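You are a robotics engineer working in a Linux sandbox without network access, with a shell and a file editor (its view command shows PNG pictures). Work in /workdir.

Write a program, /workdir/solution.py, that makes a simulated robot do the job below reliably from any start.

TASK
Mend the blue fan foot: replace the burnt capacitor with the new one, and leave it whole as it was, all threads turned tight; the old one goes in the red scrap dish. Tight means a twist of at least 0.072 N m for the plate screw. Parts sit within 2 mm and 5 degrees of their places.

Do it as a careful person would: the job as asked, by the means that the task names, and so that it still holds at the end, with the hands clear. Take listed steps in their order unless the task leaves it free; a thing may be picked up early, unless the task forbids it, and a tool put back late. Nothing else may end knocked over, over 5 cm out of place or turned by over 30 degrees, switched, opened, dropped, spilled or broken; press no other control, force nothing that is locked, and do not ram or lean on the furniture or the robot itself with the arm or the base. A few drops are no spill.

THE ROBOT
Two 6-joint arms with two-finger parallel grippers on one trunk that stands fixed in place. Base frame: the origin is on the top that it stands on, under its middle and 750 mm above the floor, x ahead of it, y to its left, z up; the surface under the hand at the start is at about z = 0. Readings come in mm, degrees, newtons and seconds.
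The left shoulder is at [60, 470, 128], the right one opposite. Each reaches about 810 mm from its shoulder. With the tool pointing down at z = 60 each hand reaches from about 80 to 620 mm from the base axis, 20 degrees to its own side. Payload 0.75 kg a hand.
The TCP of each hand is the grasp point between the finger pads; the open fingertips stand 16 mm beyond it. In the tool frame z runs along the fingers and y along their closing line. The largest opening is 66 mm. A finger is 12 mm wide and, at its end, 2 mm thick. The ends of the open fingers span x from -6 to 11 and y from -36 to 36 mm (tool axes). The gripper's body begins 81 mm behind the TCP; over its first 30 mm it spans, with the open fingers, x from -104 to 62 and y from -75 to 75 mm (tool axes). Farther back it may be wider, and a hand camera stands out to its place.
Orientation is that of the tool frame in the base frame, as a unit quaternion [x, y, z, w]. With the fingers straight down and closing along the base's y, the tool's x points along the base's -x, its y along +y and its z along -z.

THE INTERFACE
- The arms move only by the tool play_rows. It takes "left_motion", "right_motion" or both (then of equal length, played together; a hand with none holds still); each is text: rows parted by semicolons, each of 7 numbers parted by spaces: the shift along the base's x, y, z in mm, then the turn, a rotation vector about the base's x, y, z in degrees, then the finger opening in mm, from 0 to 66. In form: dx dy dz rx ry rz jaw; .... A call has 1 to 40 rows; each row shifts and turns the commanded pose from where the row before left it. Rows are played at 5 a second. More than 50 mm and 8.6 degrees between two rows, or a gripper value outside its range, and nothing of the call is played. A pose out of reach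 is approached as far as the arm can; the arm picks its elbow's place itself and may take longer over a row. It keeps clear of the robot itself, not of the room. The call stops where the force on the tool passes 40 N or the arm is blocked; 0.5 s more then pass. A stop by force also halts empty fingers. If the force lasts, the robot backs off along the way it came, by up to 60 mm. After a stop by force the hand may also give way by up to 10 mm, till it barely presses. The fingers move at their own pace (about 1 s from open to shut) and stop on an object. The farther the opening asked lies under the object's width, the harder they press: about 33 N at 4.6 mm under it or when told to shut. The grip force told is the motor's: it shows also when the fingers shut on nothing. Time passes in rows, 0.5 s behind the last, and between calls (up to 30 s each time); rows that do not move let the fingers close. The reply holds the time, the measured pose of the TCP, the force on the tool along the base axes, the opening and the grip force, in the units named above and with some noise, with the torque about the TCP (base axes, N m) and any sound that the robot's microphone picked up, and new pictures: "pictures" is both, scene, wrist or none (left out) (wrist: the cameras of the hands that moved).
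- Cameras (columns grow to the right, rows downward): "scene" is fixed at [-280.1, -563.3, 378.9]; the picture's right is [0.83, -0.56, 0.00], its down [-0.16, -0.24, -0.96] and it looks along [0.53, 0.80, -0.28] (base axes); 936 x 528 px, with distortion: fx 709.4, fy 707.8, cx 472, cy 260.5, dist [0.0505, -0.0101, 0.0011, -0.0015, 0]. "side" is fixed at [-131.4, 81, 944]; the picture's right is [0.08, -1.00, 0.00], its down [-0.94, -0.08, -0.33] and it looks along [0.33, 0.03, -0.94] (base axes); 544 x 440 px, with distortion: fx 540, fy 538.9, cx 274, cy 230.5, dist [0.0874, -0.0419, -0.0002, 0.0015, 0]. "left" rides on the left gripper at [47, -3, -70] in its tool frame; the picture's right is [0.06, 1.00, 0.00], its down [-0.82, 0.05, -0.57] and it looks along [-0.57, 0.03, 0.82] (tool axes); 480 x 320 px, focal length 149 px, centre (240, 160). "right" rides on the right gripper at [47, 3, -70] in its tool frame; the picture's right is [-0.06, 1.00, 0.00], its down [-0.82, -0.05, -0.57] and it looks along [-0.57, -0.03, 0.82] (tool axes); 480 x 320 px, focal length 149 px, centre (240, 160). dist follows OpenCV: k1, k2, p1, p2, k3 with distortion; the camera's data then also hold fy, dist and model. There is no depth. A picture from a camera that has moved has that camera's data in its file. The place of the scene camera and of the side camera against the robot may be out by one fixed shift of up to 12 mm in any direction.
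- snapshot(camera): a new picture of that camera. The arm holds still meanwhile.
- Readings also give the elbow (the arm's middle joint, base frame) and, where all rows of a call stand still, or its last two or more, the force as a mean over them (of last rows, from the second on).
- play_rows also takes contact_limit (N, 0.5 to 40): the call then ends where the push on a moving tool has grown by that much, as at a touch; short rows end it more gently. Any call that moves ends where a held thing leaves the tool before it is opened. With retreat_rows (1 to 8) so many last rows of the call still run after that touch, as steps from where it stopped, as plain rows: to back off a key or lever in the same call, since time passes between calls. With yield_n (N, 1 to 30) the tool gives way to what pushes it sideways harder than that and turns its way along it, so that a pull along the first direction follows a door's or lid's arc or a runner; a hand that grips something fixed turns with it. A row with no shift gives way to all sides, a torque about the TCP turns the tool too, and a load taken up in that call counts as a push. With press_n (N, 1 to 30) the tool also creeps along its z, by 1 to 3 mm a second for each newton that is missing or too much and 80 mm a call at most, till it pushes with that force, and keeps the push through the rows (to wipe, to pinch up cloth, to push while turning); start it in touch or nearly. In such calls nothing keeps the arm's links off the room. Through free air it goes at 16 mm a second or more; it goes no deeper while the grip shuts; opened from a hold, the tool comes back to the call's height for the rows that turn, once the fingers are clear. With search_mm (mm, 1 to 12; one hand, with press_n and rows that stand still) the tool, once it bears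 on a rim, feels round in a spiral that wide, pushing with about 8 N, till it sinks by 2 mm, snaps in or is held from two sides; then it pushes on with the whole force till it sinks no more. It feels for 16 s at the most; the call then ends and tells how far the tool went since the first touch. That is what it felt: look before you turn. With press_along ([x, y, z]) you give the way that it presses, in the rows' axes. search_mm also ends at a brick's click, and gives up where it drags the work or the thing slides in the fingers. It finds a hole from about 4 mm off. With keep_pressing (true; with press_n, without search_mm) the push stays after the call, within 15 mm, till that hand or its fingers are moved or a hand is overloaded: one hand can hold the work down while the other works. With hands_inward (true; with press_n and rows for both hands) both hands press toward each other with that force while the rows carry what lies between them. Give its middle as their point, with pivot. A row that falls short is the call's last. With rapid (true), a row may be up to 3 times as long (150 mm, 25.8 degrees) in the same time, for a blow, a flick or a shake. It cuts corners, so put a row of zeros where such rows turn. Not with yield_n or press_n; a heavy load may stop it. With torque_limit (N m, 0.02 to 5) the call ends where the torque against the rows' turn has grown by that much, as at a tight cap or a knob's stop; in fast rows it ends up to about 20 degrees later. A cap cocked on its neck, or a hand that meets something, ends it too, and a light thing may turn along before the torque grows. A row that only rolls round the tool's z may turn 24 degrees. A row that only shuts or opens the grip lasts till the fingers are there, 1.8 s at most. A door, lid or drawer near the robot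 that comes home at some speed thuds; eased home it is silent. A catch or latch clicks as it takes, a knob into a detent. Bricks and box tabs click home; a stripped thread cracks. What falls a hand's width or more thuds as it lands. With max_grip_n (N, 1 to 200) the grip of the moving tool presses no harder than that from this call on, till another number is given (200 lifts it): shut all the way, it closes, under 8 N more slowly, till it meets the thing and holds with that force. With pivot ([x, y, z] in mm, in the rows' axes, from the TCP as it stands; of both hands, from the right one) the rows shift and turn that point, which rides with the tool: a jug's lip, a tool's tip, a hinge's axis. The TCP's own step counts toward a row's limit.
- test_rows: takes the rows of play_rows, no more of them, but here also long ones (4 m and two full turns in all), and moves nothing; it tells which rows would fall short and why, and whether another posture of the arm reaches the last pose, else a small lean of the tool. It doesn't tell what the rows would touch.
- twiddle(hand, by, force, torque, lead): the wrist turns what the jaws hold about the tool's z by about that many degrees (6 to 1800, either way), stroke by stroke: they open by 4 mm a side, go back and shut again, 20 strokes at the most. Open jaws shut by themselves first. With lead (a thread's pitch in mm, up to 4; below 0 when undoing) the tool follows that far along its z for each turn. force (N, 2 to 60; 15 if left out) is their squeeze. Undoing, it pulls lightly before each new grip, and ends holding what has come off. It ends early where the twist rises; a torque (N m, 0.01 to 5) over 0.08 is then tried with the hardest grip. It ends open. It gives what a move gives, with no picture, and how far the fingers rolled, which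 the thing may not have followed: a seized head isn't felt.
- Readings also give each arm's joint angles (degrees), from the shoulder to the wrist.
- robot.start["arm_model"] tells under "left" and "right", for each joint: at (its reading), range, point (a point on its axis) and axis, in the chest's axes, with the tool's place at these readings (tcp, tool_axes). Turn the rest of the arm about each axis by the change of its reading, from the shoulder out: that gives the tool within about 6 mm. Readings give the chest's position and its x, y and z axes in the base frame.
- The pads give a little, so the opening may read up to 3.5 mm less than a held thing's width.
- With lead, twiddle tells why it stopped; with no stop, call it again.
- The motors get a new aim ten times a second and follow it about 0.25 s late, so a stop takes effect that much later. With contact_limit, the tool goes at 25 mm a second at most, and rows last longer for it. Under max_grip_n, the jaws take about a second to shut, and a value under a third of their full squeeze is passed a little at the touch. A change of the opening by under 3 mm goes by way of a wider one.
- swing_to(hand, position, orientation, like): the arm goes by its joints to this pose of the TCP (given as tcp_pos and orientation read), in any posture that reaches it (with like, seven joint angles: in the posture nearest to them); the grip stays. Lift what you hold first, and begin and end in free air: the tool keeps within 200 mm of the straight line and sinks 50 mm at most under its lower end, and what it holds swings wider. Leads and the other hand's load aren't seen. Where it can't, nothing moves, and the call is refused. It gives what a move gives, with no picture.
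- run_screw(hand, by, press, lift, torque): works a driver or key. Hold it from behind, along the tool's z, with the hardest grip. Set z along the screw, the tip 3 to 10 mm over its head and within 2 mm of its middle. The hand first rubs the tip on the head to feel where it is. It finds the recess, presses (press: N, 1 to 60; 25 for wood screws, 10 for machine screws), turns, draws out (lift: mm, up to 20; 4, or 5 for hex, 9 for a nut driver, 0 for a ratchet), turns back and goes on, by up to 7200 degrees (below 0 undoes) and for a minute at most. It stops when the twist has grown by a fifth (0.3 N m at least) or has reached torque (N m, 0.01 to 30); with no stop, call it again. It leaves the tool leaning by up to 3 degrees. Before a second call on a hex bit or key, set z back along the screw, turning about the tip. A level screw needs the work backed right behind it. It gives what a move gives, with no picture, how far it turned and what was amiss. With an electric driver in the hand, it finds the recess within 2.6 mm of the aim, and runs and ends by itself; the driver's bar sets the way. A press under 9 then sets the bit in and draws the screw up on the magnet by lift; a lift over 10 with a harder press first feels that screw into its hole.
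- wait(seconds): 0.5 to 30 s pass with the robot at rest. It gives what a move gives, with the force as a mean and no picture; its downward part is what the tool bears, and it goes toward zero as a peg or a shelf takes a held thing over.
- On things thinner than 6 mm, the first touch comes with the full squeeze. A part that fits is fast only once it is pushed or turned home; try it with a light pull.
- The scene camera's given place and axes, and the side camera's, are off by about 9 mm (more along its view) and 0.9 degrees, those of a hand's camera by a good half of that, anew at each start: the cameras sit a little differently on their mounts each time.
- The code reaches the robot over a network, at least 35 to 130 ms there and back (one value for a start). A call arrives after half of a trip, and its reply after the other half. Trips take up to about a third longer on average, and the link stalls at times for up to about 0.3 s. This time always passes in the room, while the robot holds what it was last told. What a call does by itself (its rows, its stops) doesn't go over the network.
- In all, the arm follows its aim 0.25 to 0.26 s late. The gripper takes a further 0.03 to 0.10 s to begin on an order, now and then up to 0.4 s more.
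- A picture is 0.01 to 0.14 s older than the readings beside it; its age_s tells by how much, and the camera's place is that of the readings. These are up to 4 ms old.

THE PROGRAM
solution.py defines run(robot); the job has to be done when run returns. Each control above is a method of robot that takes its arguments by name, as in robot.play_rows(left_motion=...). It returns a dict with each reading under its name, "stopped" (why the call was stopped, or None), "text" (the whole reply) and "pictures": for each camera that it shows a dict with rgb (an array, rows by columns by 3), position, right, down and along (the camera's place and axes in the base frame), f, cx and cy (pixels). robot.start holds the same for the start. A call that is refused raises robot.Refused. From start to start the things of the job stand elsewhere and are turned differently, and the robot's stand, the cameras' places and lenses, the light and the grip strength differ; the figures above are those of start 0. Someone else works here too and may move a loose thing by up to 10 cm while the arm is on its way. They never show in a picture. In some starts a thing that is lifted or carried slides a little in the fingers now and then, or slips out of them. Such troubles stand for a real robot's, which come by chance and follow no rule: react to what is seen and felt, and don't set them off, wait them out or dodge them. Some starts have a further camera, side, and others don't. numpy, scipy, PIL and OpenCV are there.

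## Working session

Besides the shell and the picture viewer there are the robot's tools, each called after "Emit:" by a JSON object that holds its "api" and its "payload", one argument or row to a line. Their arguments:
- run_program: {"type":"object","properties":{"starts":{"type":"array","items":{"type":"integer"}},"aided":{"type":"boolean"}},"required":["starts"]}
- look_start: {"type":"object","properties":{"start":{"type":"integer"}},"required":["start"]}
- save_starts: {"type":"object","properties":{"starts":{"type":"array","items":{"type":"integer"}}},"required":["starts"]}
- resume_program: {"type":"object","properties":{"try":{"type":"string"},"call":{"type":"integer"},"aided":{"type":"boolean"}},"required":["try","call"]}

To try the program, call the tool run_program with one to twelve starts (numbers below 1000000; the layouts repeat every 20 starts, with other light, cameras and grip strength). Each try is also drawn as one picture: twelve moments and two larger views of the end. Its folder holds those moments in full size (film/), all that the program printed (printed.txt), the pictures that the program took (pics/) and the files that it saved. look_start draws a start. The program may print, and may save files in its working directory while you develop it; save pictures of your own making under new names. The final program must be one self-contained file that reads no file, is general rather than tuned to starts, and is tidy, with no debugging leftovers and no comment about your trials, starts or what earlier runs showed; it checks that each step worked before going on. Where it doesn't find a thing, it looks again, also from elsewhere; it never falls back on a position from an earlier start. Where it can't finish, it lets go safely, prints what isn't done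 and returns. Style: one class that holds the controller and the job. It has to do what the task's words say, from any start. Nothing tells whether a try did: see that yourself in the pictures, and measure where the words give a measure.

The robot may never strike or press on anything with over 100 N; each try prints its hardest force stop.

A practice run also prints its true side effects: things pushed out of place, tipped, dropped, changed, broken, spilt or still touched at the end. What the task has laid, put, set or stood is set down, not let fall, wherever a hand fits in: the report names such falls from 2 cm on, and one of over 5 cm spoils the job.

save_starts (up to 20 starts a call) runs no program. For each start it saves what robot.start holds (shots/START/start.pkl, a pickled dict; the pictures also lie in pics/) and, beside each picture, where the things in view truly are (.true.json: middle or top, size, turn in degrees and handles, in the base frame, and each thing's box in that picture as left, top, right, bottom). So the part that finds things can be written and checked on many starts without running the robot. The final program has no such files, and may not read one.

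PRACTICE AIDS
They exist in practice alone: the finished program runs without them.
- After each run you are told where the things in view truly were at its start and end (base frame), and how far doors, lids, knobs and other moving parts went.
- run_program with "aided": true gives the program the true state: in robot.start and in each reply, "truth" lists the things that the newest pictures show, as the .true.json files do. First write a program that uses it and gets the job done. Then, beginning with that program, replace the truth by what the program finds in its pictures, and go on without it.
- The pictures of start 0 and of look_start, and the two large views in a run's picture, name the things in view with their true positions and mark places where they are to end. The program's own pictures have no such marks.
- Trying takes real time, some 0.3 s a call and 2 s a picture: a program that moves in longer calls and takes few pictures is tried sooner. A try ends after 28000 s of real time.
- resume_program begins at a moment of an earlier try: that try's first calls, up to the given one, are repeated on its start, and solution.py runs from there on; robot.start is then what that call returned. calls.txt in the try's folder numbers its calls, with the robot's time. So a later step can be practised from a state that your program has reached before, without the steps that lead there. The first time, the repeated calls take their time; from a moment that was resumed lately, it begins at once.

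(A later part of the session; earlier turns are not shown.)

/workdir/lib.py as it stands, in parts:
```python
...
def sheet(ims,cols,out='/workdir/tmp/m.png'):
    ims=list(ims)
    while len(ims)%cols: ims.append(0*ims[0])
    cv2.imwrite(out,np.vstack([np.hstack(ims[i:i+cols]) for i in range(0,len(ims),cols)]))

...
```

Emit:
{"api": "run_program", "payload": {
  "starts": [460,462,464,465,466,470,472,473,475,477,478,483]
}}

```text
start 460: the program ran to its end; ended at 1440 s after 754 calls; force stops 0; side effects: none; picture: runs/053_start460/film.png
truly, at the start (base frame, mm): bottom plate middle [185.0, 30.0, 55.0], turned -90.0 degrees; new capacitor middle [141.0, -163.0, 21.0], turned 171.0 degrees; plate screw middle [130.0, 85.0, 47.0], turned -90.0 degrees; plate screw middle [240.0, 85.0, 47.0], turned -90.0 degrees; plate screw middle [130.0, -25.0, 47.0], turned -90.0 degrees; plate screw middle [240.0, -25.0, 47.0], turned -90.0 degrees; red scrap dish top [255.0, 215.0, 12.0], turned -90.0 degrees; cross screwdriver middle [255.0, -175.0, 112.0], turned 173.0 degrees; fan foot leaflet middle [462.0, 78.0, 133.0], turned -86.0 degrees; repair tray middle [185.0, 30.0, 42.0], turned -90.0 degrees; blue fan foot middle [185.0, 30.0, 30.0], turned -90.0 degrees; red scrap dish middle [255.0, 215.0, 17.0], turned -90.0 degrees; blue work shorts middle [391.0, -455.0, 29.0], its own corners (two of the hem, then the upper outer ends) [[356.0, -501.0, 2.0], [453.0, -490.0, 1.0], [458.0, -496.0, 35.0], [391.0, -542.0, 1.0]], the middle of its top edge [479.0, -444.0, 55.0], 24% lying open
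truly, at the end (base frame, mm): bottom plate middle [186.0, 33.0, 54.0], turned -90.0 degrees; new capacitor middle [187.0, 34.0, 32.0], turned 89.0 degrees; plate screw middle [132.0, 89.0, 47.0], turned -149.0 degrees; plate screw middle [242.0, 88.0, 47.0], turned -165.0 degrees; plate screw middle [132.0, -21.0, 47.0], turned 165.0 degrees; plate screw middle [242.0, -22.0, 47.0], turned 96.0 degrees; burnt capacitor middle [256.0, 218.0, 25.0], turned -91.0 degrees; red scrap dish top [259.0, 220.0, 12.0], turned -91.0 degrees; cross screwdriver middle [258.0, -170.0, 112.0], turned 173.0 degrees; red scrap dish middle [259.0, 220.0, 17.0], turned -91.0 degrees; blue work shorts middle [391.0, -455.0, 29.0], its own corners (two of the hem, then the upper outer ends) [[356.0, -501.0, 2.0], [453.0, -490.0, 1.0], [458.0, -496.0, 35.0], [391.0, -542.0, 1.0]], the middle of its top edge [479.0, -444.0, 55.0], 24% lying open; blue fan foot middle [187.0, 34.0, 30.0], turned -90.0 degrees; repair tray middle [188.0, 33.0, 42.0], turned -90.0 degrees; fan foot leaflet middle [462.0, 78.0, 133.0], turned -86.0 degrees
The fan foot is mended.

start 462: the program ran to its end; ended at 1401 s after 674 calls; force stops 0; side effects: none; picture: runs/053_start462/film.png
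truly, at the start (base frame, mm): bottom plate middle [185.0, 30.0, 55.0], turned -90.0 degrees; new capacitor middle [229.0, -117.0, 21.0], turned 30.0 degrees; plate screw middle [130.0, 85.0, 47.0], turned -90.0 degrees; plate screw middle [240.0, 85.0, 47.0], turned -90.0 degrees; plate screw middle [130.0, -25.0, 47.0], turned -90.0 degrees; plate screw middle [240.0, -25.0, 47.0], turned -90.0 degrees; red scrap dish top [126.0, 179.0, 12.0], turned -60.0 degrees; cross screwdriver middle [257.0, -175.0, 112.0], turned 176.0 degrees; blue fan foot middle [185.0, 30.0, 30.0], turned -90.0 degrees; repair tray middle [185.0, 30.0, 42.0], turned -90.0 degrees; fan foot leaflet middle [466.0, 172.0, 133.0], turned -96.0 degrees; red scrap dish middle [126.0, 179.0, 17.0], turned -60.0 degrees
truly, at the end (base frame, mm): bottom plate middle [185.0, 25.0, 54.0], turned -90.0 degrees; new capacitor middle [185.0, 26.0, 32.0], turned 90.0 degrees; plate screw middle [130.0, 81.0, 47.0], turned -138.0 degrees; plate screw middle [240.0, 81.0, 47.0], turned -158.0 degrees; plate screw middle [129.0, -29.0, 47.0], turned -168.0 degrees; plate screw middle [239.0, -29.0, 47.0], turned 173.0 degrees; burnt capacitor middle [120.0, 169.0, 25.0], turned -89.0 degrees; red scrap dish top [125.0, 177.0, 12.0], turned -59.0 degrees; cross screwdriver middle [255.0, -177.0, 112.0], turned -179.0 degrees; red scrap dish middle [125.0, 177.0, 17.0], turned -59.0 degrees; blue work shorts middle [390.0, -455.0, 29.0], its own corners (two of the hem, then the upper outer ends) [[356.0, -501.0, 2.0], [452.0, -490.0, 1.0], [458.0, -496.0, 35.0], [391.0, -542.0, 1.0]], the middle of its top edge [479.0, -444.0, 55.0], 24% lying open; fan foot leaflet middle [466.0, 172.0, 133.0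], turned -96.0 degrees; blue fan foot middle [185.0, 26.0, 30.0], turned -90.0 degrees; repair tray middle [184.0, 25.0, 42.0], turned -90.0 degrees
The fan foot is mended.

start 464: the program ran to its end; ended at 1481 s after 744 calls; force stops 0; side effects: none; picture: runs/053_start464/film.png
truly, at the start (base frame, mm): bottom plate middle [185.0, 30.0, 55.0], turned -90.0 degrees; new capacitor middle [141.0, -118.0, 21.0], turned -107.0 degrees; plate screw middle [130.0, 85.0, 47.0], turned -90.0 degrees; plate screw middle [240.0, 85.0, 47.0], turned -90.0 degrees; plate screw middle [130.0, -25.0, 47.0], turned -90.0 degrees; plate screw middle [240.0, -25.0, 47.0], turned -90.0 degrees; red scrap dish top [255.0, 215.0, 12.0], turned -90.0 degrees; cross screwdriver middle [257.0, -175.0, 112.0], turned 176.0 degrees; fan foot leaflet middle [439.0, 93.0, 133.0], turned -94.0 degrees; blue fan foot middle [185.0, 30.0, 30.0], turned -90.0 degrees; repair tray middle [185.0, 30.0, 42.0], turned -90.0 degrees; red scrap dish middle [255.0, 215.0, 17.0], turned -90.0 degrees
truly, at the end (base frame, mm): bottom plate middle [185.0, 29.0, 54.0], turned -91.0 degrees; new capacitor middle [185.0, 29.0, 32.0], turned -92.0 degrees; plate screw middle [132.0, 86.0, 47.0], turned -175.0 degrees; plate screw middle [241.0, 82.0, 47.0], turned -150.0 degrees; plate screw middle [128.0, -24.0, 47.0], turned -160.0 degrees; plate screw middle [238.0, -28.0, 47.0], turned 174.0 degrees; burnt capacitor middle [263.0, 213.0, 25.0], turned -92.0 degrees; red scrap dish top [260.0, 216.0, 12.0], turned -91.0 degrees; cross screwdriver middle [249.0, -177.0, 112.0], turned -170.0 degrees; red scrap dish middle [260.0, 216.0, 17.0], turned -91.0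 degrees; blue work shorts middle [391.0, -455.0, 29.0], its own corners (two of the hem, then the upper outer ends) [[356.0, -501.0, 2.0], [453.0, -490.0, 1.0], [458.0, -496.0, 35.0], [391.0, -542.0, 1.0]], the middle of its top edge [479.0, -444.0, 55.0], 24% lying open; blue fan foot middle [185.0, 29.0, 30.0], turned -92.0 degrees; fan foot leaflet middle [439.0, 93.0, 133.0], turned -94.0 degrees; repair tray middle [185.0, 28.0, 42.0], turned -92.0 degrees
The fan foot is mended.

start 465: the program ran to its end; ended at 1580 s after 837 calls; force stops 0; side effects: none; picture: runs/053_start465/film.png
truly, at the start (base frame, mm): bottom plate middle [185.0, 30.0, 55.0], turned -90.0 degrees; new capacitor middle [320.0, -15.0, 13.0], turned -86.0 degrees; plate screw middle [130.0, 85.0, 47.0], turned -90.0 degrees; plate screw middle [240.0, 85.0, 47.0], turned -90.0 degrees; plate screw middle [130.0, -25.0, 47.0], turned -90.0 degrees; plate screw middle [240.0, -25.0, 47.0], turned -90.0 degrees; red scrap dish top [255.0, 215.0, 12.0], turned -90.0 degrees; cross screwdriver middle [257.0, -175.0, 112.0], turned 176.0 degrees; blue fan foot middle [185.0, 30.0, 30.0], turned -90.0 degrees; repair tray middle [185.0, 30.0, 42.0], turned -90.0 degrees; fan foot leaflet middle [459.0, 144.0, 133.0], turned -86.0 degrees; red scrap dish middle [255.0, 215.0, 17.0], turned -90.0 degrees
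truly, at the end (base frame, mm): bottom plate middle [186.0, 31.0, 54.0], turned -91.0 degrees; new capacitor middle [186.0, 32.0, 32.0], turned -90.0 degrees; plate screw middle [132.0, 88.0, 47.0], turned -139.0 degrees; plate screw middle [242.0, 86.0, 47.0], turned -103.0 degrees; plate screw middle [130.0, -22.0, 47.0], turned -169.0 degrees; plate screw middle [240.0, -24.0, 47.0], turned 171.0 degrees; burnt capacitor middle [260.0, 212.0, 25.0], turned -92.0 degrees; red scrap dish top [257.0, 216.0, 12.0], turned -91.0 degrees; cross screwdriver middle [254.0, -172.0, 112.0], turned 173.0 degrees; red scrap dish middle [257.0, 216.0, 17.0], turned -91.0 degrees; blue work shorts middle [390.0, -455.0, 29.0], its own corners (two of the hem, then the upper outer ends) [[356.0, -501.0, 2.0], [452.0, -490.0, 1.0], [458.0, -496.0, 35.0], [391.0, -542.0, 1.0]], the middle of its top edge [479.0, -444.0, 55.0], 24% lying open; fan foot leaflet middle [459.0, 144.0, 133.0], turned -86.0 degrees; blue fan foot middle [186.0, 32.0, 30.0], turned -91.0 degrees; repair tray middle [185.0, 31.0, 42.0], turned -91.0 degrees
The fan foot is mended.

start 466: the program ran to its end; ended at 1451 s after 734 calls; force stops 0; side effects: none; picture: runs/053_start466/film.png
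truly, at the start (base frame, mm): bottom plate middle [185.0, 30.0, 55.0], turned -90.0 degrees; new capacitor middle [337.0, 8.0, 13.0], turned 95.0 degrees; plate screw middle [130.0, 85.0, 47.0], turned -90.0 degrees; plate screw middle [240.0, 85.0, 47.0], turned -90.0 degrees; plate screw middle [130.0, -25.0, 47.0], turned -90.0 degrees; plate screw middle [240.0, -25.0, 47.0], turned -90.0 degrees; red scrap dish top [218.0, 185.0, 12.0], turned 9.0 degrees; cross screwdriver middle [257.0, -175.0, 112.0], turned 176.0 degrees; fan foot leaflet middle [470.0, 69.0, 133.0], turned -90.0 degrees; blue fan foot middle [185.0, 30.0, 30.0], turned -90.0 degrees; red scrap dish middle [218.0, 185.0, 17.0], turned 9.0 degrees; repair tray middle [185.0, 30.0, 42.0], turned -90.0 degrees
truly, at the end (base frame, mm): bottom plate middle [185.0, 28.0, 54.0], turned -90.0 degrees; new capacitor middle [185.0, 28.0, 32.0], turned 89.0 degrees; plate screw middle [131.0, 84.0, 47.0], turned -63.0 degrees; plate screw middle [241.0, 83.0, 47.0], turned -124.0 degrees; plate screw middle [130.0, -26.0, 47.0], turned -168.0 degrees; plate screw middle [240.0, -27.0, 47.0], turned -108.0 degrees; burnt capacitor middle [220.0, 183.0, 25.0], turned -91.0 degrees; red scrap dish top [220.0, 185.0, 12.0], turned 8.0 degrees; cross screwdriver middle [255.0, -176.0, 112.0], turned -174.0 degrees; red scrap dish middle [220.0, 185.0, 17.0], turned 8.0 degrees; blue work shorts middle [390.0, -455.0, 29.0], its own corners (two of the hem, then the upper outer ends) [[356.0, -501.0, 2.0], [452.0, -490.0, 1.0], [458.0, -496.0, 35.0], [391.0, -542.0, 1.0]], the middle of its top edge [479.0, -444.0, 55.0], 24% lying open; blue fan foot middle [185.0, 28.0, 30.0], turned -91.0 degrees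; repair tray middle [186.0, 28.0, 42.0], turned -91.0 degrees; fan foot leaflet middle [470.0, 69.0, 133.0], turned -90.0 degrees
The fan foot is mended.

start 470: the program ran to its end; ended at 1429 s after 713 calls; force stops 0; side effects: none; picture: runs/053_start470/film.png
truly, at the start (base frame, mm): bottom plate middle [185.0, 30.0, 55.0], turned -90.0 degrees; new capacitor middle [174.0, -180.0, 21.0], turned 84.0 degrees; plate screw middle [130.0, 85.0, 47.0], turned -90.0 degrees; plate screw middle [240.0, 85.0, 47.0], turned -90.0 degrees; plate screw middle [130.0, -25.0, 47.0], turned -90.0 degrees; plate screw middle [240.0, -25.0, 47.0], turned -90.0 degrees; red scrap dish top [228.0, 177.0, 12.0], turned 156.0 degrees; cross screwdriver middle [257.0, -175.0, 112.0], turned 176.0 degrees; blue fan foot middle [185.0, 30.0, 30.0], turned -90.0 degrees; repair tray middle [185.0, 30.0, 42.0], turned -90.0 degrees; fan foot leaflet middle [447.0, 140.0, 133.0], turned -96.0 degrees; red scrap dish middle [228.0, 177.0, 17.0], turned 156.0 degrees
truly, at the end (base frame, mm): bottom plate middle [182.0, 30.0, 54.0], turned -90.0 degrees; new capacitor middle [183.0, 31.0, 32.0], turned 89.0 degrees; plate screw middle [128.0, 86.0, 47.0], turned 173.0 degrees; plate screw middle [238.0, 85.0, 47.0], turned 134.0 degrees; plate screw middle [127.0, -24.0, 47.0], turned -177.0 degrees; plate screw middle [237.0, -25.0, 47.0], turned 162.0 degrees; burnt capacitor middle [227.0, 174.0, 25.0], turned -91.0 degrees; red scrap dish top [227.0, 178.0, 12.0], turned 155.0 degrees; cross screwdriver middle [252.0, -173.0, 112.0], turned -178.0 degrees; red scrap dish middle [227.0, 178.0, 17.0], turned 155.0 degrees; blue work shorts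 middle [390.0, -455.0, 29.0], its own corners (two of the hem, then the upper outer ends) [[356.0, -501.0, 2.0], [452.0, -490.0, 1.0], [458.0, -496.0, 35.0], [391.0, -542.0, 1.0]], the middle of its top edge [479.0, -444.0, 55.0], 24% lying open; fan foot leaflet middle [447.0, 140.0, 133.0], turned -96.0 degrees; blue fan foot middle [183.0, 31.0, 30.0], turned -90.0 degrees; repair tray middle [183.0, 30.0, 42.0], turned -90.0 degrees
The fan foot is mended.

start 472: the program ran to its end; ended at 1364 s after 662 calls; force stops 0; side effects: none; picture: runs/053_start472/film.png
truly, at the start (base frame, mm): bottom plate middle [185.0, 30.0, 55.0], turned -90.0 degrees; new capacitor middle [184.0, 173.0, 21.0], turned 88.0 degrees; plate screw middle [130.0, 85.0, 47.0], turned -90.0 degrees; plate screw middle [240.0, 85.0, 47.0], turned -90.0 degrees; plate screw middle [130.0, -25.0, 47.0], turned -90.0 degrees; plate screw middle [240.0, -25.0, 47.0], turned -90.0 degrees; red scrap dish top [255.0, 215.0, 12.0], turned -90.0 degrees; cross screwdriver middle [257.0, -175.0, 112.0], turned 176.0 degrees; blue fan foot middle [185.0, 30.0, 30.0], turned -90.0 degrees; repair tray middle [185.0, 30.0, 42.0], turned -90.0 degrees; fan foot leaflet middle [478.0, 93.0, 133.0], turned -98.0 degrees; red scrap dish middle [255.0, 215.0, 17.0], turned -90.0 degrees
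truly, at the end (base frame, mm): bottom plate middle [184.0, 28.0, 54.0], turned -91.0 degrees; new capacitor middle [185.0, 28.0, 32.0], turned 89.0 degrees; plate screw middle [130.0, 84.0, 47.0], turned -153.0 degrees; plate screw middle [240.0, 83.0, 47.0], turned -122.0 degrees; plate screw middle [129.0, -26.0, 47.0], turned -168.0 degrees; plate screw middle [239.0, -27.0, 47.0], turned 172.0 degrees; burnt capacitor middle [260.0, 214.0, 25.0], turned -92.0 degrees; red scrap dish top [257.0, 215.0, 12.0], turned -91.0 degrees; cross screwdriver middle [254.0, -176.0, 112.0], turned -179.0 degrees; red scrap dish middle [257.0, 215.0, 17.0], turned -91.0 degrees; blue work shorts middle [391.0, -455.0, 29.0], its own corners (two of the hem, then the upper outer ends) [[356.0, -501.0, 2.0], [453.0, -490.0, 1.0], [458.0, -496.0, 35.0], [391.0, -542.0, 1.0]], the middle of its top edge [479.0, -444.0, 55.0], 24% lying open; blue fan foot middle [185.0, 28.0, 30.0], turned -91.0 degrees; fan foot leaflet middle [478.0, 93.0, 133.0], turned -98.0 degrees; repair tray middle [185.0, 28.0, 42.0], turned -91.0 degrees
The fan foot is mended.

start 473: the program ran to its end; ended at 1398 s after 678 calls; force stops 0; side effects: none; picture: runs/053_start473/film.png
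truly, at the start (base frame, mm): bottom plate middle [185.0, 80.0, 55.0], turned -90.0 degrees; new capacitor middle [145.0, 205.0, 21.0], turned -57.0 degrees; plate screw middle [130.0, 135.0, 47.0], turned -90.0 degrees; plate screw middle [240.0, 135.0, 47.0], turned -90.0 degrees; plate screw middle [130.0, 25.0, 47.0], turned -90.0 degrees; plate screw middle [240.0, 25.0, 47.0], turned -90.0 degrees; red scrap dish top [255.0, 265.0, 12.0], turned -90.0 degrees; blue work shorts middle [390.0, -405.0, 29.0], its own corners (two of the hem, then the upper outer ends) [[356.0, -451.0, 2.0], [452.0, -440.0, 1.0], [458.0, -446.0, 35.0], [391.0, -492.0, 1.0]], the middle of its top edge [479.0, -394.0, 55.0], 24% lying open; red scrap dish middle [255.0, 265.0, 17.0], turned -90.0 degrees; fan foot leaflet middle [463.0, 240.0, 133.0], turned -99.0 degrees; cross screwdriver middle [257.0, -125.0, 112.0], turned 176.0 degrees; blue fan foot middle [185.0, 80.0, 30.0], turned -90.0 degrees; repair tray middle [185.0, 80.0, 42.0], turned -90.0 degrees
truly, at the end (base frame, mm): bottom plate middle [181.0, 81.0, 54.0], turned -90.0 degrees; new capacitor middle [181.0, 82.0, 32.0], turned 90.0 degrees; plate screw middle [126.0, 137.0, 47.0], turned -117.0 degrees; plate screw middle [236.0, 136.0, 47.0], turned -137.0 degrees; plate screw middle [126.0, 27.0, 47.0], turned -162.0 degrees; plate screw middle [236.0, 26.0, 47.0], turned -177.0 degrees; burnt capacitor middle [252.0, 263.0, 25.0], turned -91.0 degrees; red scrap dish top [253.0, 268.0, 12.0], turned -91.0 degrees; cross screwdriver middle [252.0, -122.0, 112.0], turned 180.0 degrees; red scrap dish middle [253.0, 268.0, 17.0], turned -91.0 degrees; blue work shorts middle [390.0, -405.0, 29.0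], its own corners (two of the hem, then the upper outer ends) [[356.0, -451.0, 2.0], [452.0, -440.0, 1.0], [458.0, -446.0, 35.0], [391.0, -492.0, 1.0]], the middle of its top edge [479.0, -394.0, 55.0], 24% lying open; fan foot leaflet middle [463.0, 240.0, 133.0], turned -99.0 degrees; blue fan foot middle [181.0, 82.0, 30.0], turned -90.0 degrees; repair tray middle [182.0, 81.0, 42.0], turned -90.0 degrees
The fan foot is mended.

start 475: the program ran to its end; ended at 1512 s after 715 calls; force stops 0; side effects: none; picture: runs/053_start475/film.png
truly, at the start (base frame, mm): bottom plate middle [185.0, 30.0, 55.0], turned -90.0 degrees; new capacitor middle [240.0, -94.0, 21.0], turned -45.0 degrees; plate screw middle [130.0, 85.0, 47.0], turned -90.0 degrees; plate screw middle [240.0, 85.0, 47.0], turned -90.0 degrees; plate screw middle [130.0, -25.0, 47.0], turned -90.0 degrees; plate screw middle [240.0, -25.0, 47.0], turned -90.0 degrees; red scrap dish top [216.0, 181.0, 12.0], turned -53.0 degrees; cross screwdriver middle [257.0, -175.0, 112.0], turned 176.0 degrees; repair tray middle [185.0, 30.0, 42.0], turned -90.0 degrees; blue fan foot middle [185.0, 30.0, 30.0], turned -90.0 degrees; fan foot leaflet middle [457.0, 202.0, 133.0], turned -91.0 degrees; red scrap dish middle [216.0, 181.0, 17.0], turned -53.0 degrees
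truly, at the end (base frame, mm): bottom plate middle [186.0, 25.0, 54.0], turned -90.0 degrees; new capacitor middle [186.0, 25.0, 32.0], turned -91.0 degrees; plate screw middle [131.0, 81.0, 47.0], turned 158.0 degrees; plate screw middle [241.0, 80.0, 47.0], turned 169.0 degrees; plate screw middle [131.0, -29.0, 47.0], turned -42.0 degrees; plate screw middle [241.0, -30.0, 47.0], turned -158.0 degrees; burnt capacitor middle [213.0, 172.0, 25.0], turned -90.0 degrees; red scrap dish top [218.0, 179.0, 12.0], turned -54.0 degrees; cross screwdriver middle [256.0, -178.0, 112.0], turned -178.0 degrees; red scrap dish middle [218.0, 179.0, 17.0], turned -54.0 degrees; blue work shorts middle [390.0, -455.0, 29.0], its own corners (two of the hem, then the upper outer ends) [[356.0, -501.0, 2.0], [452.0, -490.0, 1.0], [458.0, -496.0, 35.0], [391.0, -542.0, 1.0]], the middle of its top edge [479.0, -444.0, 55.0], 24% lying open; fan foot leaflet middle [457.0, 202.0, 133.0], turned -91.0 degrees; blue fan foot middle [186.0, 25.0, 30.0], turned -90.0 degrees; repair tray middle [186.0, 25.0, 42.0], turned -90.0 degrees
The fan foot is mended.

start 477: the program ran to its end; ended at 1482 s after 708 calls; force stops 0; side effects: none; picture: runs/053_start477/film.png
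truly, at the start (base frame, mm): bottom plate middle [185.0, 30.0, 55.0], turned -90.0 degrees; new capacitor middle [150.0, -100.0, 21.0], turned -143.0 degrees; plate screw middle [130.0, 85.0, 47.0], turned -90.0 degrees; plate screw middle [240.0, 85.0, 47.0], turned -90.0 degrees; plate screw middle [130.0, -25.0, 47.0], turned -90.0 degrees; plate screw middle [240.0, -25.0, 47.0], turned -90.0 degrees; red scrap dish top [255.0, 215.0, 12.0], turned -90.0 degrees; cross screwdriver middle [257.0, -175.0, 112.0], turned 176.0 degrees; fan foot leaflet middle [450.0, 13.0, 133.0], turned -87.0 degrees; blue fan foot middle [185.0, 30.0, 30.0], turned -90.0 degrees; repair tray middle [185.0, 30.0, 42.0], turned -90.0 degrees; red scrap dish middle [255.0, 215.0, 17.0], turned -90.0 degrees
truly, at the end (base frame, mm): bottom plate middle [185.0, 27.0, 54.0], turned -90.0 degrees; new capacitor middle [184.0, 28.0, 32.0], turned -90.0 degrees; plate screw middle [129.0, 83.0, 47.0], turned -173.0 degrees; plate screw middle [239.0, 84.0, 47.0], turned -174.0 degrees; plate screw middle [129.0, -27.0, 47.0], turned 167.0 degrees; plate screw middle [239.0, -26.0, 47.0], turned 172.0 degrees; burnt capacitor middle [246.0, 218.0, 25.0], turned -90.0 degrees; red scrap dish top [254.0, 217.0, 12.0], turned -90.0 degrees; cross screwdriver middle [256.0, -174.0, 112.0], turned -179.0 degrees; red scrap dish middle [254.0, 217.0, 17.0], turned -90.0 degrees; blue work shorts middle [391.0, -455.0, 29.0], its own corners (two of the hem, then the upper outer ends) [[356.0, -501.0, 2.0], [453.0, -490.0, 1.0], [458.0, -496.0, 35.0], [391.0, -542.0, 1.0]], the middle of its top edge [479.0, -444.0, 55.0], 24% lying open; blue fan foot middle [184.0, 28.0, 30.0], turned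 -90.0 degrees; repair tray middle [184.0, 28.0, 42.0], turned -90.0 degrees
The fan foot is mended.

start 478: the program ran to its end; ended at 1723 s after 926 calls; force stops 0; side effects: none; picture: runs/053_start478/film.png
truly, at the start (base frame, mm): bottom plate middle [185.0, -20.0, 55.0], turned -90.0 degrees; new capacitor middle [138.0, -132.0, 21.0], turned -142.0 degrees; plate screw middle [130.0, 35.0, 47.0], turned -90.0 degrees; plate screw middle [240.0, 35.0, 47.0], turned -90.0 degrees; plate screw middle [130.0, -75.0, 47.0], turned -90.0 degrees; plate screw middle [240.0, -75.0, 47.0], turned -90.0 degrees; red scrap dish top [143.0, 126.0, 12.0], turned -99.0 degrees; cross screwdriver middle [255.0, -225.0, 112.0], turned 173.0 degrees; fan foot leaflet middle [470.0, -45.0, 133.0], turned -101.0 degrees; blue fan foot middle [185.0, -20.0, 30.0], turned -90.0 degrees; repair tray middle [185.0, -20.0, 42.0], turned -90.0 degrees; red scrap dish middle [143.0, 126.0, 17.0], turned -99.0 degrees
truly, at the end (base frame, mm): bottom plate middle [181.0, -27.0, 54.0], turned -90.0 degrees; new capacitor middle [181.0, -26.0, 32.0], turned -91.0 degrees; plate screw middle [125.0, 29.0, 47.0], turned -152.0 degrees; plate screw middle [235.0, 29.0, 47.0], turned -172.0 degrees; plate screw middle [126.0, -81.0, 47.0], turned -162.0 degrees; plate screw middle [236.0, -81.0, 47.0], turned -172.0 degrees; burnt capacitor middle [139.0, 120.0, 25.0], turned -89.0 degrees; red scrap dish top [139.0, 121.0, 12.0], turned -98.0 degrees; cross screwdriver middle [253.0, -230.0, 112.0], turned -168.0 degrees; red scrap dish middle [139.0, 121.0, 17.0], turned -98.0 degrees; blue work shorts middle [391.0, -505.0, 29.0], its own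 corners (two of the hem, then the upper outer ends) [[356.0, -551.0, 2.0], [453.0, -540.0, 1.0], [458.0, -546.0, 35.0], [391.0, -592.0, 1.0]], the middle of its top edge [479.0, -494.0, 55.0], 24% lying open; repair tray middle [181.0, -27.0, 42.0], turned -90.0 degrees; blue fan foot middle [181.0, -26.0, 30.0], turned -90.0 degrees; fan foot leaflet middle [470.0, -45.0, 133.0], turned -101.0 degrees
Trouble with fitting the new capacitor: the new capacitor doesn't snap into its socket.
The fan foot is mended.

start 483: the program ran to its end; ended at 1397 s after 693 calls; force stops 0; side effects: none; picture: runs/053_start483/film.png
truly, at the start (base frame, mm): bottom plate middle [185.0, 30.0, 55.0], turned -90.0 degrees; new capacitor middle [340.0, -65.0, 13.0], turned 160.0 degrees; plate screw middle [130.0, 85.0, 47.0], turned -90.0 degrees; plate screw middle [240.0, 85.0, 47.0], turned -90.0 degrees; plate screw middle [130.0, -25.0, 47.0], turned -90.0 degrees; plate screw middle [240.0, -25.0, 47.0], turned -90.0 degrees; red scrap dish top [137.0, 180.0, 12.0], turned 98.0 degrees; cross screwdriver middle [255.0, -175.0, 112.0], turned 173.0 degrees; blue fan foot middle [185.0, 30.0, 30.0], turned -90.0 degrees; repair tray middle [185.0, 30.0, 42.0], turned -90.0 degrees; fan foot leaflet middle [466.0, 115.0, 133.0], turned -90.0 degrees; red scrap dish middle [137.0, 180.0, 17.0], turned 98.0 degrees
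truly, at the end (base frame, mm): bottom plate middle [183.0, 31.0, 54.0], turned -90.0 degrees; new capacitor middle [184.0, 31.0, 32.0], turned 90.0 degrees; plate screw middle [128.0, 86.0, 47.0], turned -144.0 degrees; plate screw middle [238.0, 87.0, 47.0], turned -158.0 degrees; plate screw middle [129.0, -24.0, 47.0], turned -173.0 degrees; plate screw middle [239.0, -23.0, 47.0], turned -163.0 degrees; burnt capacitor middle [133.0, 176.0, 25.0], turned -89.0 degrees; red scrap dish top [135.0, 182.0, 12.0], turned 99.0 degrees; cross screwdriver middle [255.0, -172.0, 112.0], turned 180.0 degrees; red scrap dish middle [135.0, 182.0, 17.0], turned 99.0 degrees; blue work shorts middle [390.0, -455.0, 29.0], its own corners (two of the hem, then the upper outer ends) [[356.0, -501.0, 2.0], [452.0, -490.0, 1.0], [458.0, -496.0, 35.0], [391.0, -542.0, 1.0]], the middle of its top edge [479.0, -444.0, 55.0], 24% lying open; fan foot leaflet middle [466.0, 115.0, 133.0], turned -90.0 degrees; blue fan foot middle [184.0, 31.0, 30.0], turned -90.0 degrees; repair tray middle [184.0, 31.0, 42.0], turned -90.0 degrees
The fan foot is mended.
```

```bash
cd /workdir && cmp solution.py runs/053_start483/solution.py && echo "same as tried" && cp solution.py solution_053.py; grep -n -E "^(import|from|class) " solution.py; grep -n -i -E "dbg|truth|open\(|trial|start [0-9]|earlier run" solution.py; wc -l solution.py; grep -h -i -E "fell|fall|drop" runs/053_start*/printed.txt; cat > tmp/v13.py <<'E'
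from lib import *
ims=[]
for run in sorted(glob.glob('runs/053_start*')):
    im=cv2.imread(sorted(glob.glob(run+'/film/*.png'))[-1]); h,w=im.shape[:2]
    im=cv2.resize(im[int(.35*h):int(.98*h),int(.35*w):int(.92*w)],(460,290),interpolation=cv2.INTER_AREA); cv2.putText(im,run[-3:],(2,14),0,.5,(0,255,255)); ims.append(im)
sheet(ims,3)
E
./py tmp/v13.py
```

```text
same as tried
8:from itertools import product
9:from types import SimpleNamespace
11:import cv2
12:import numpy as np
13:from scipy import ndimage
14:from scipy.spatial.transform import Rotation
304:class FanFootRepair:
1457 solution.py
```

View /workdir/tmp/m.png

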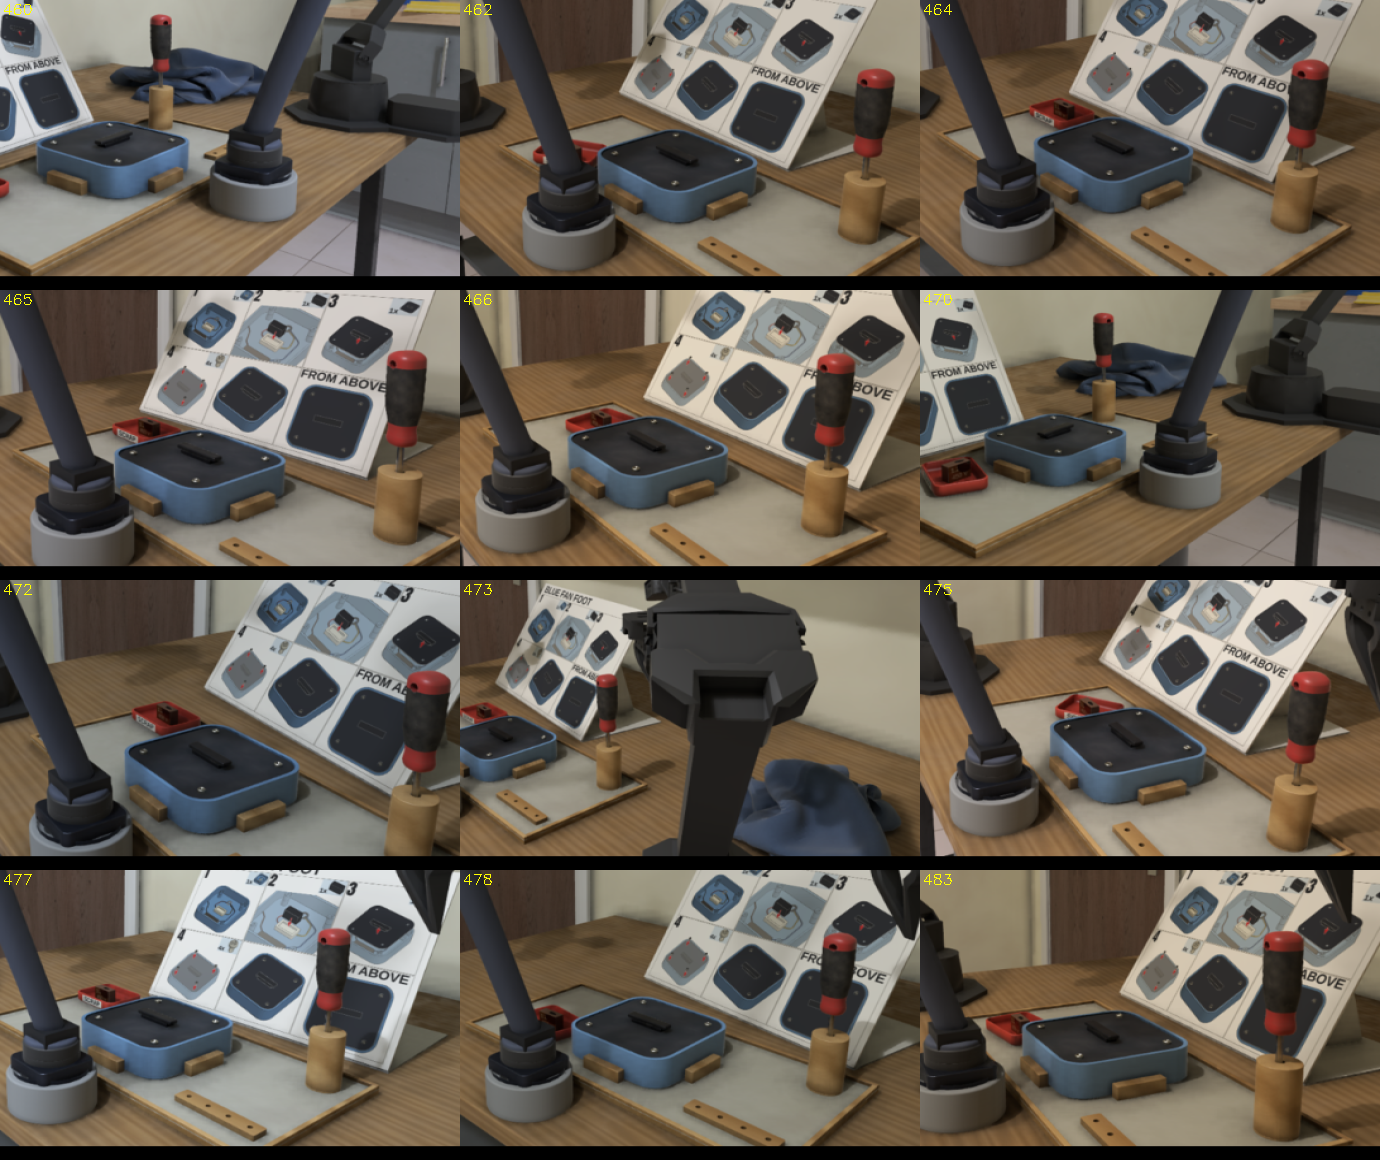

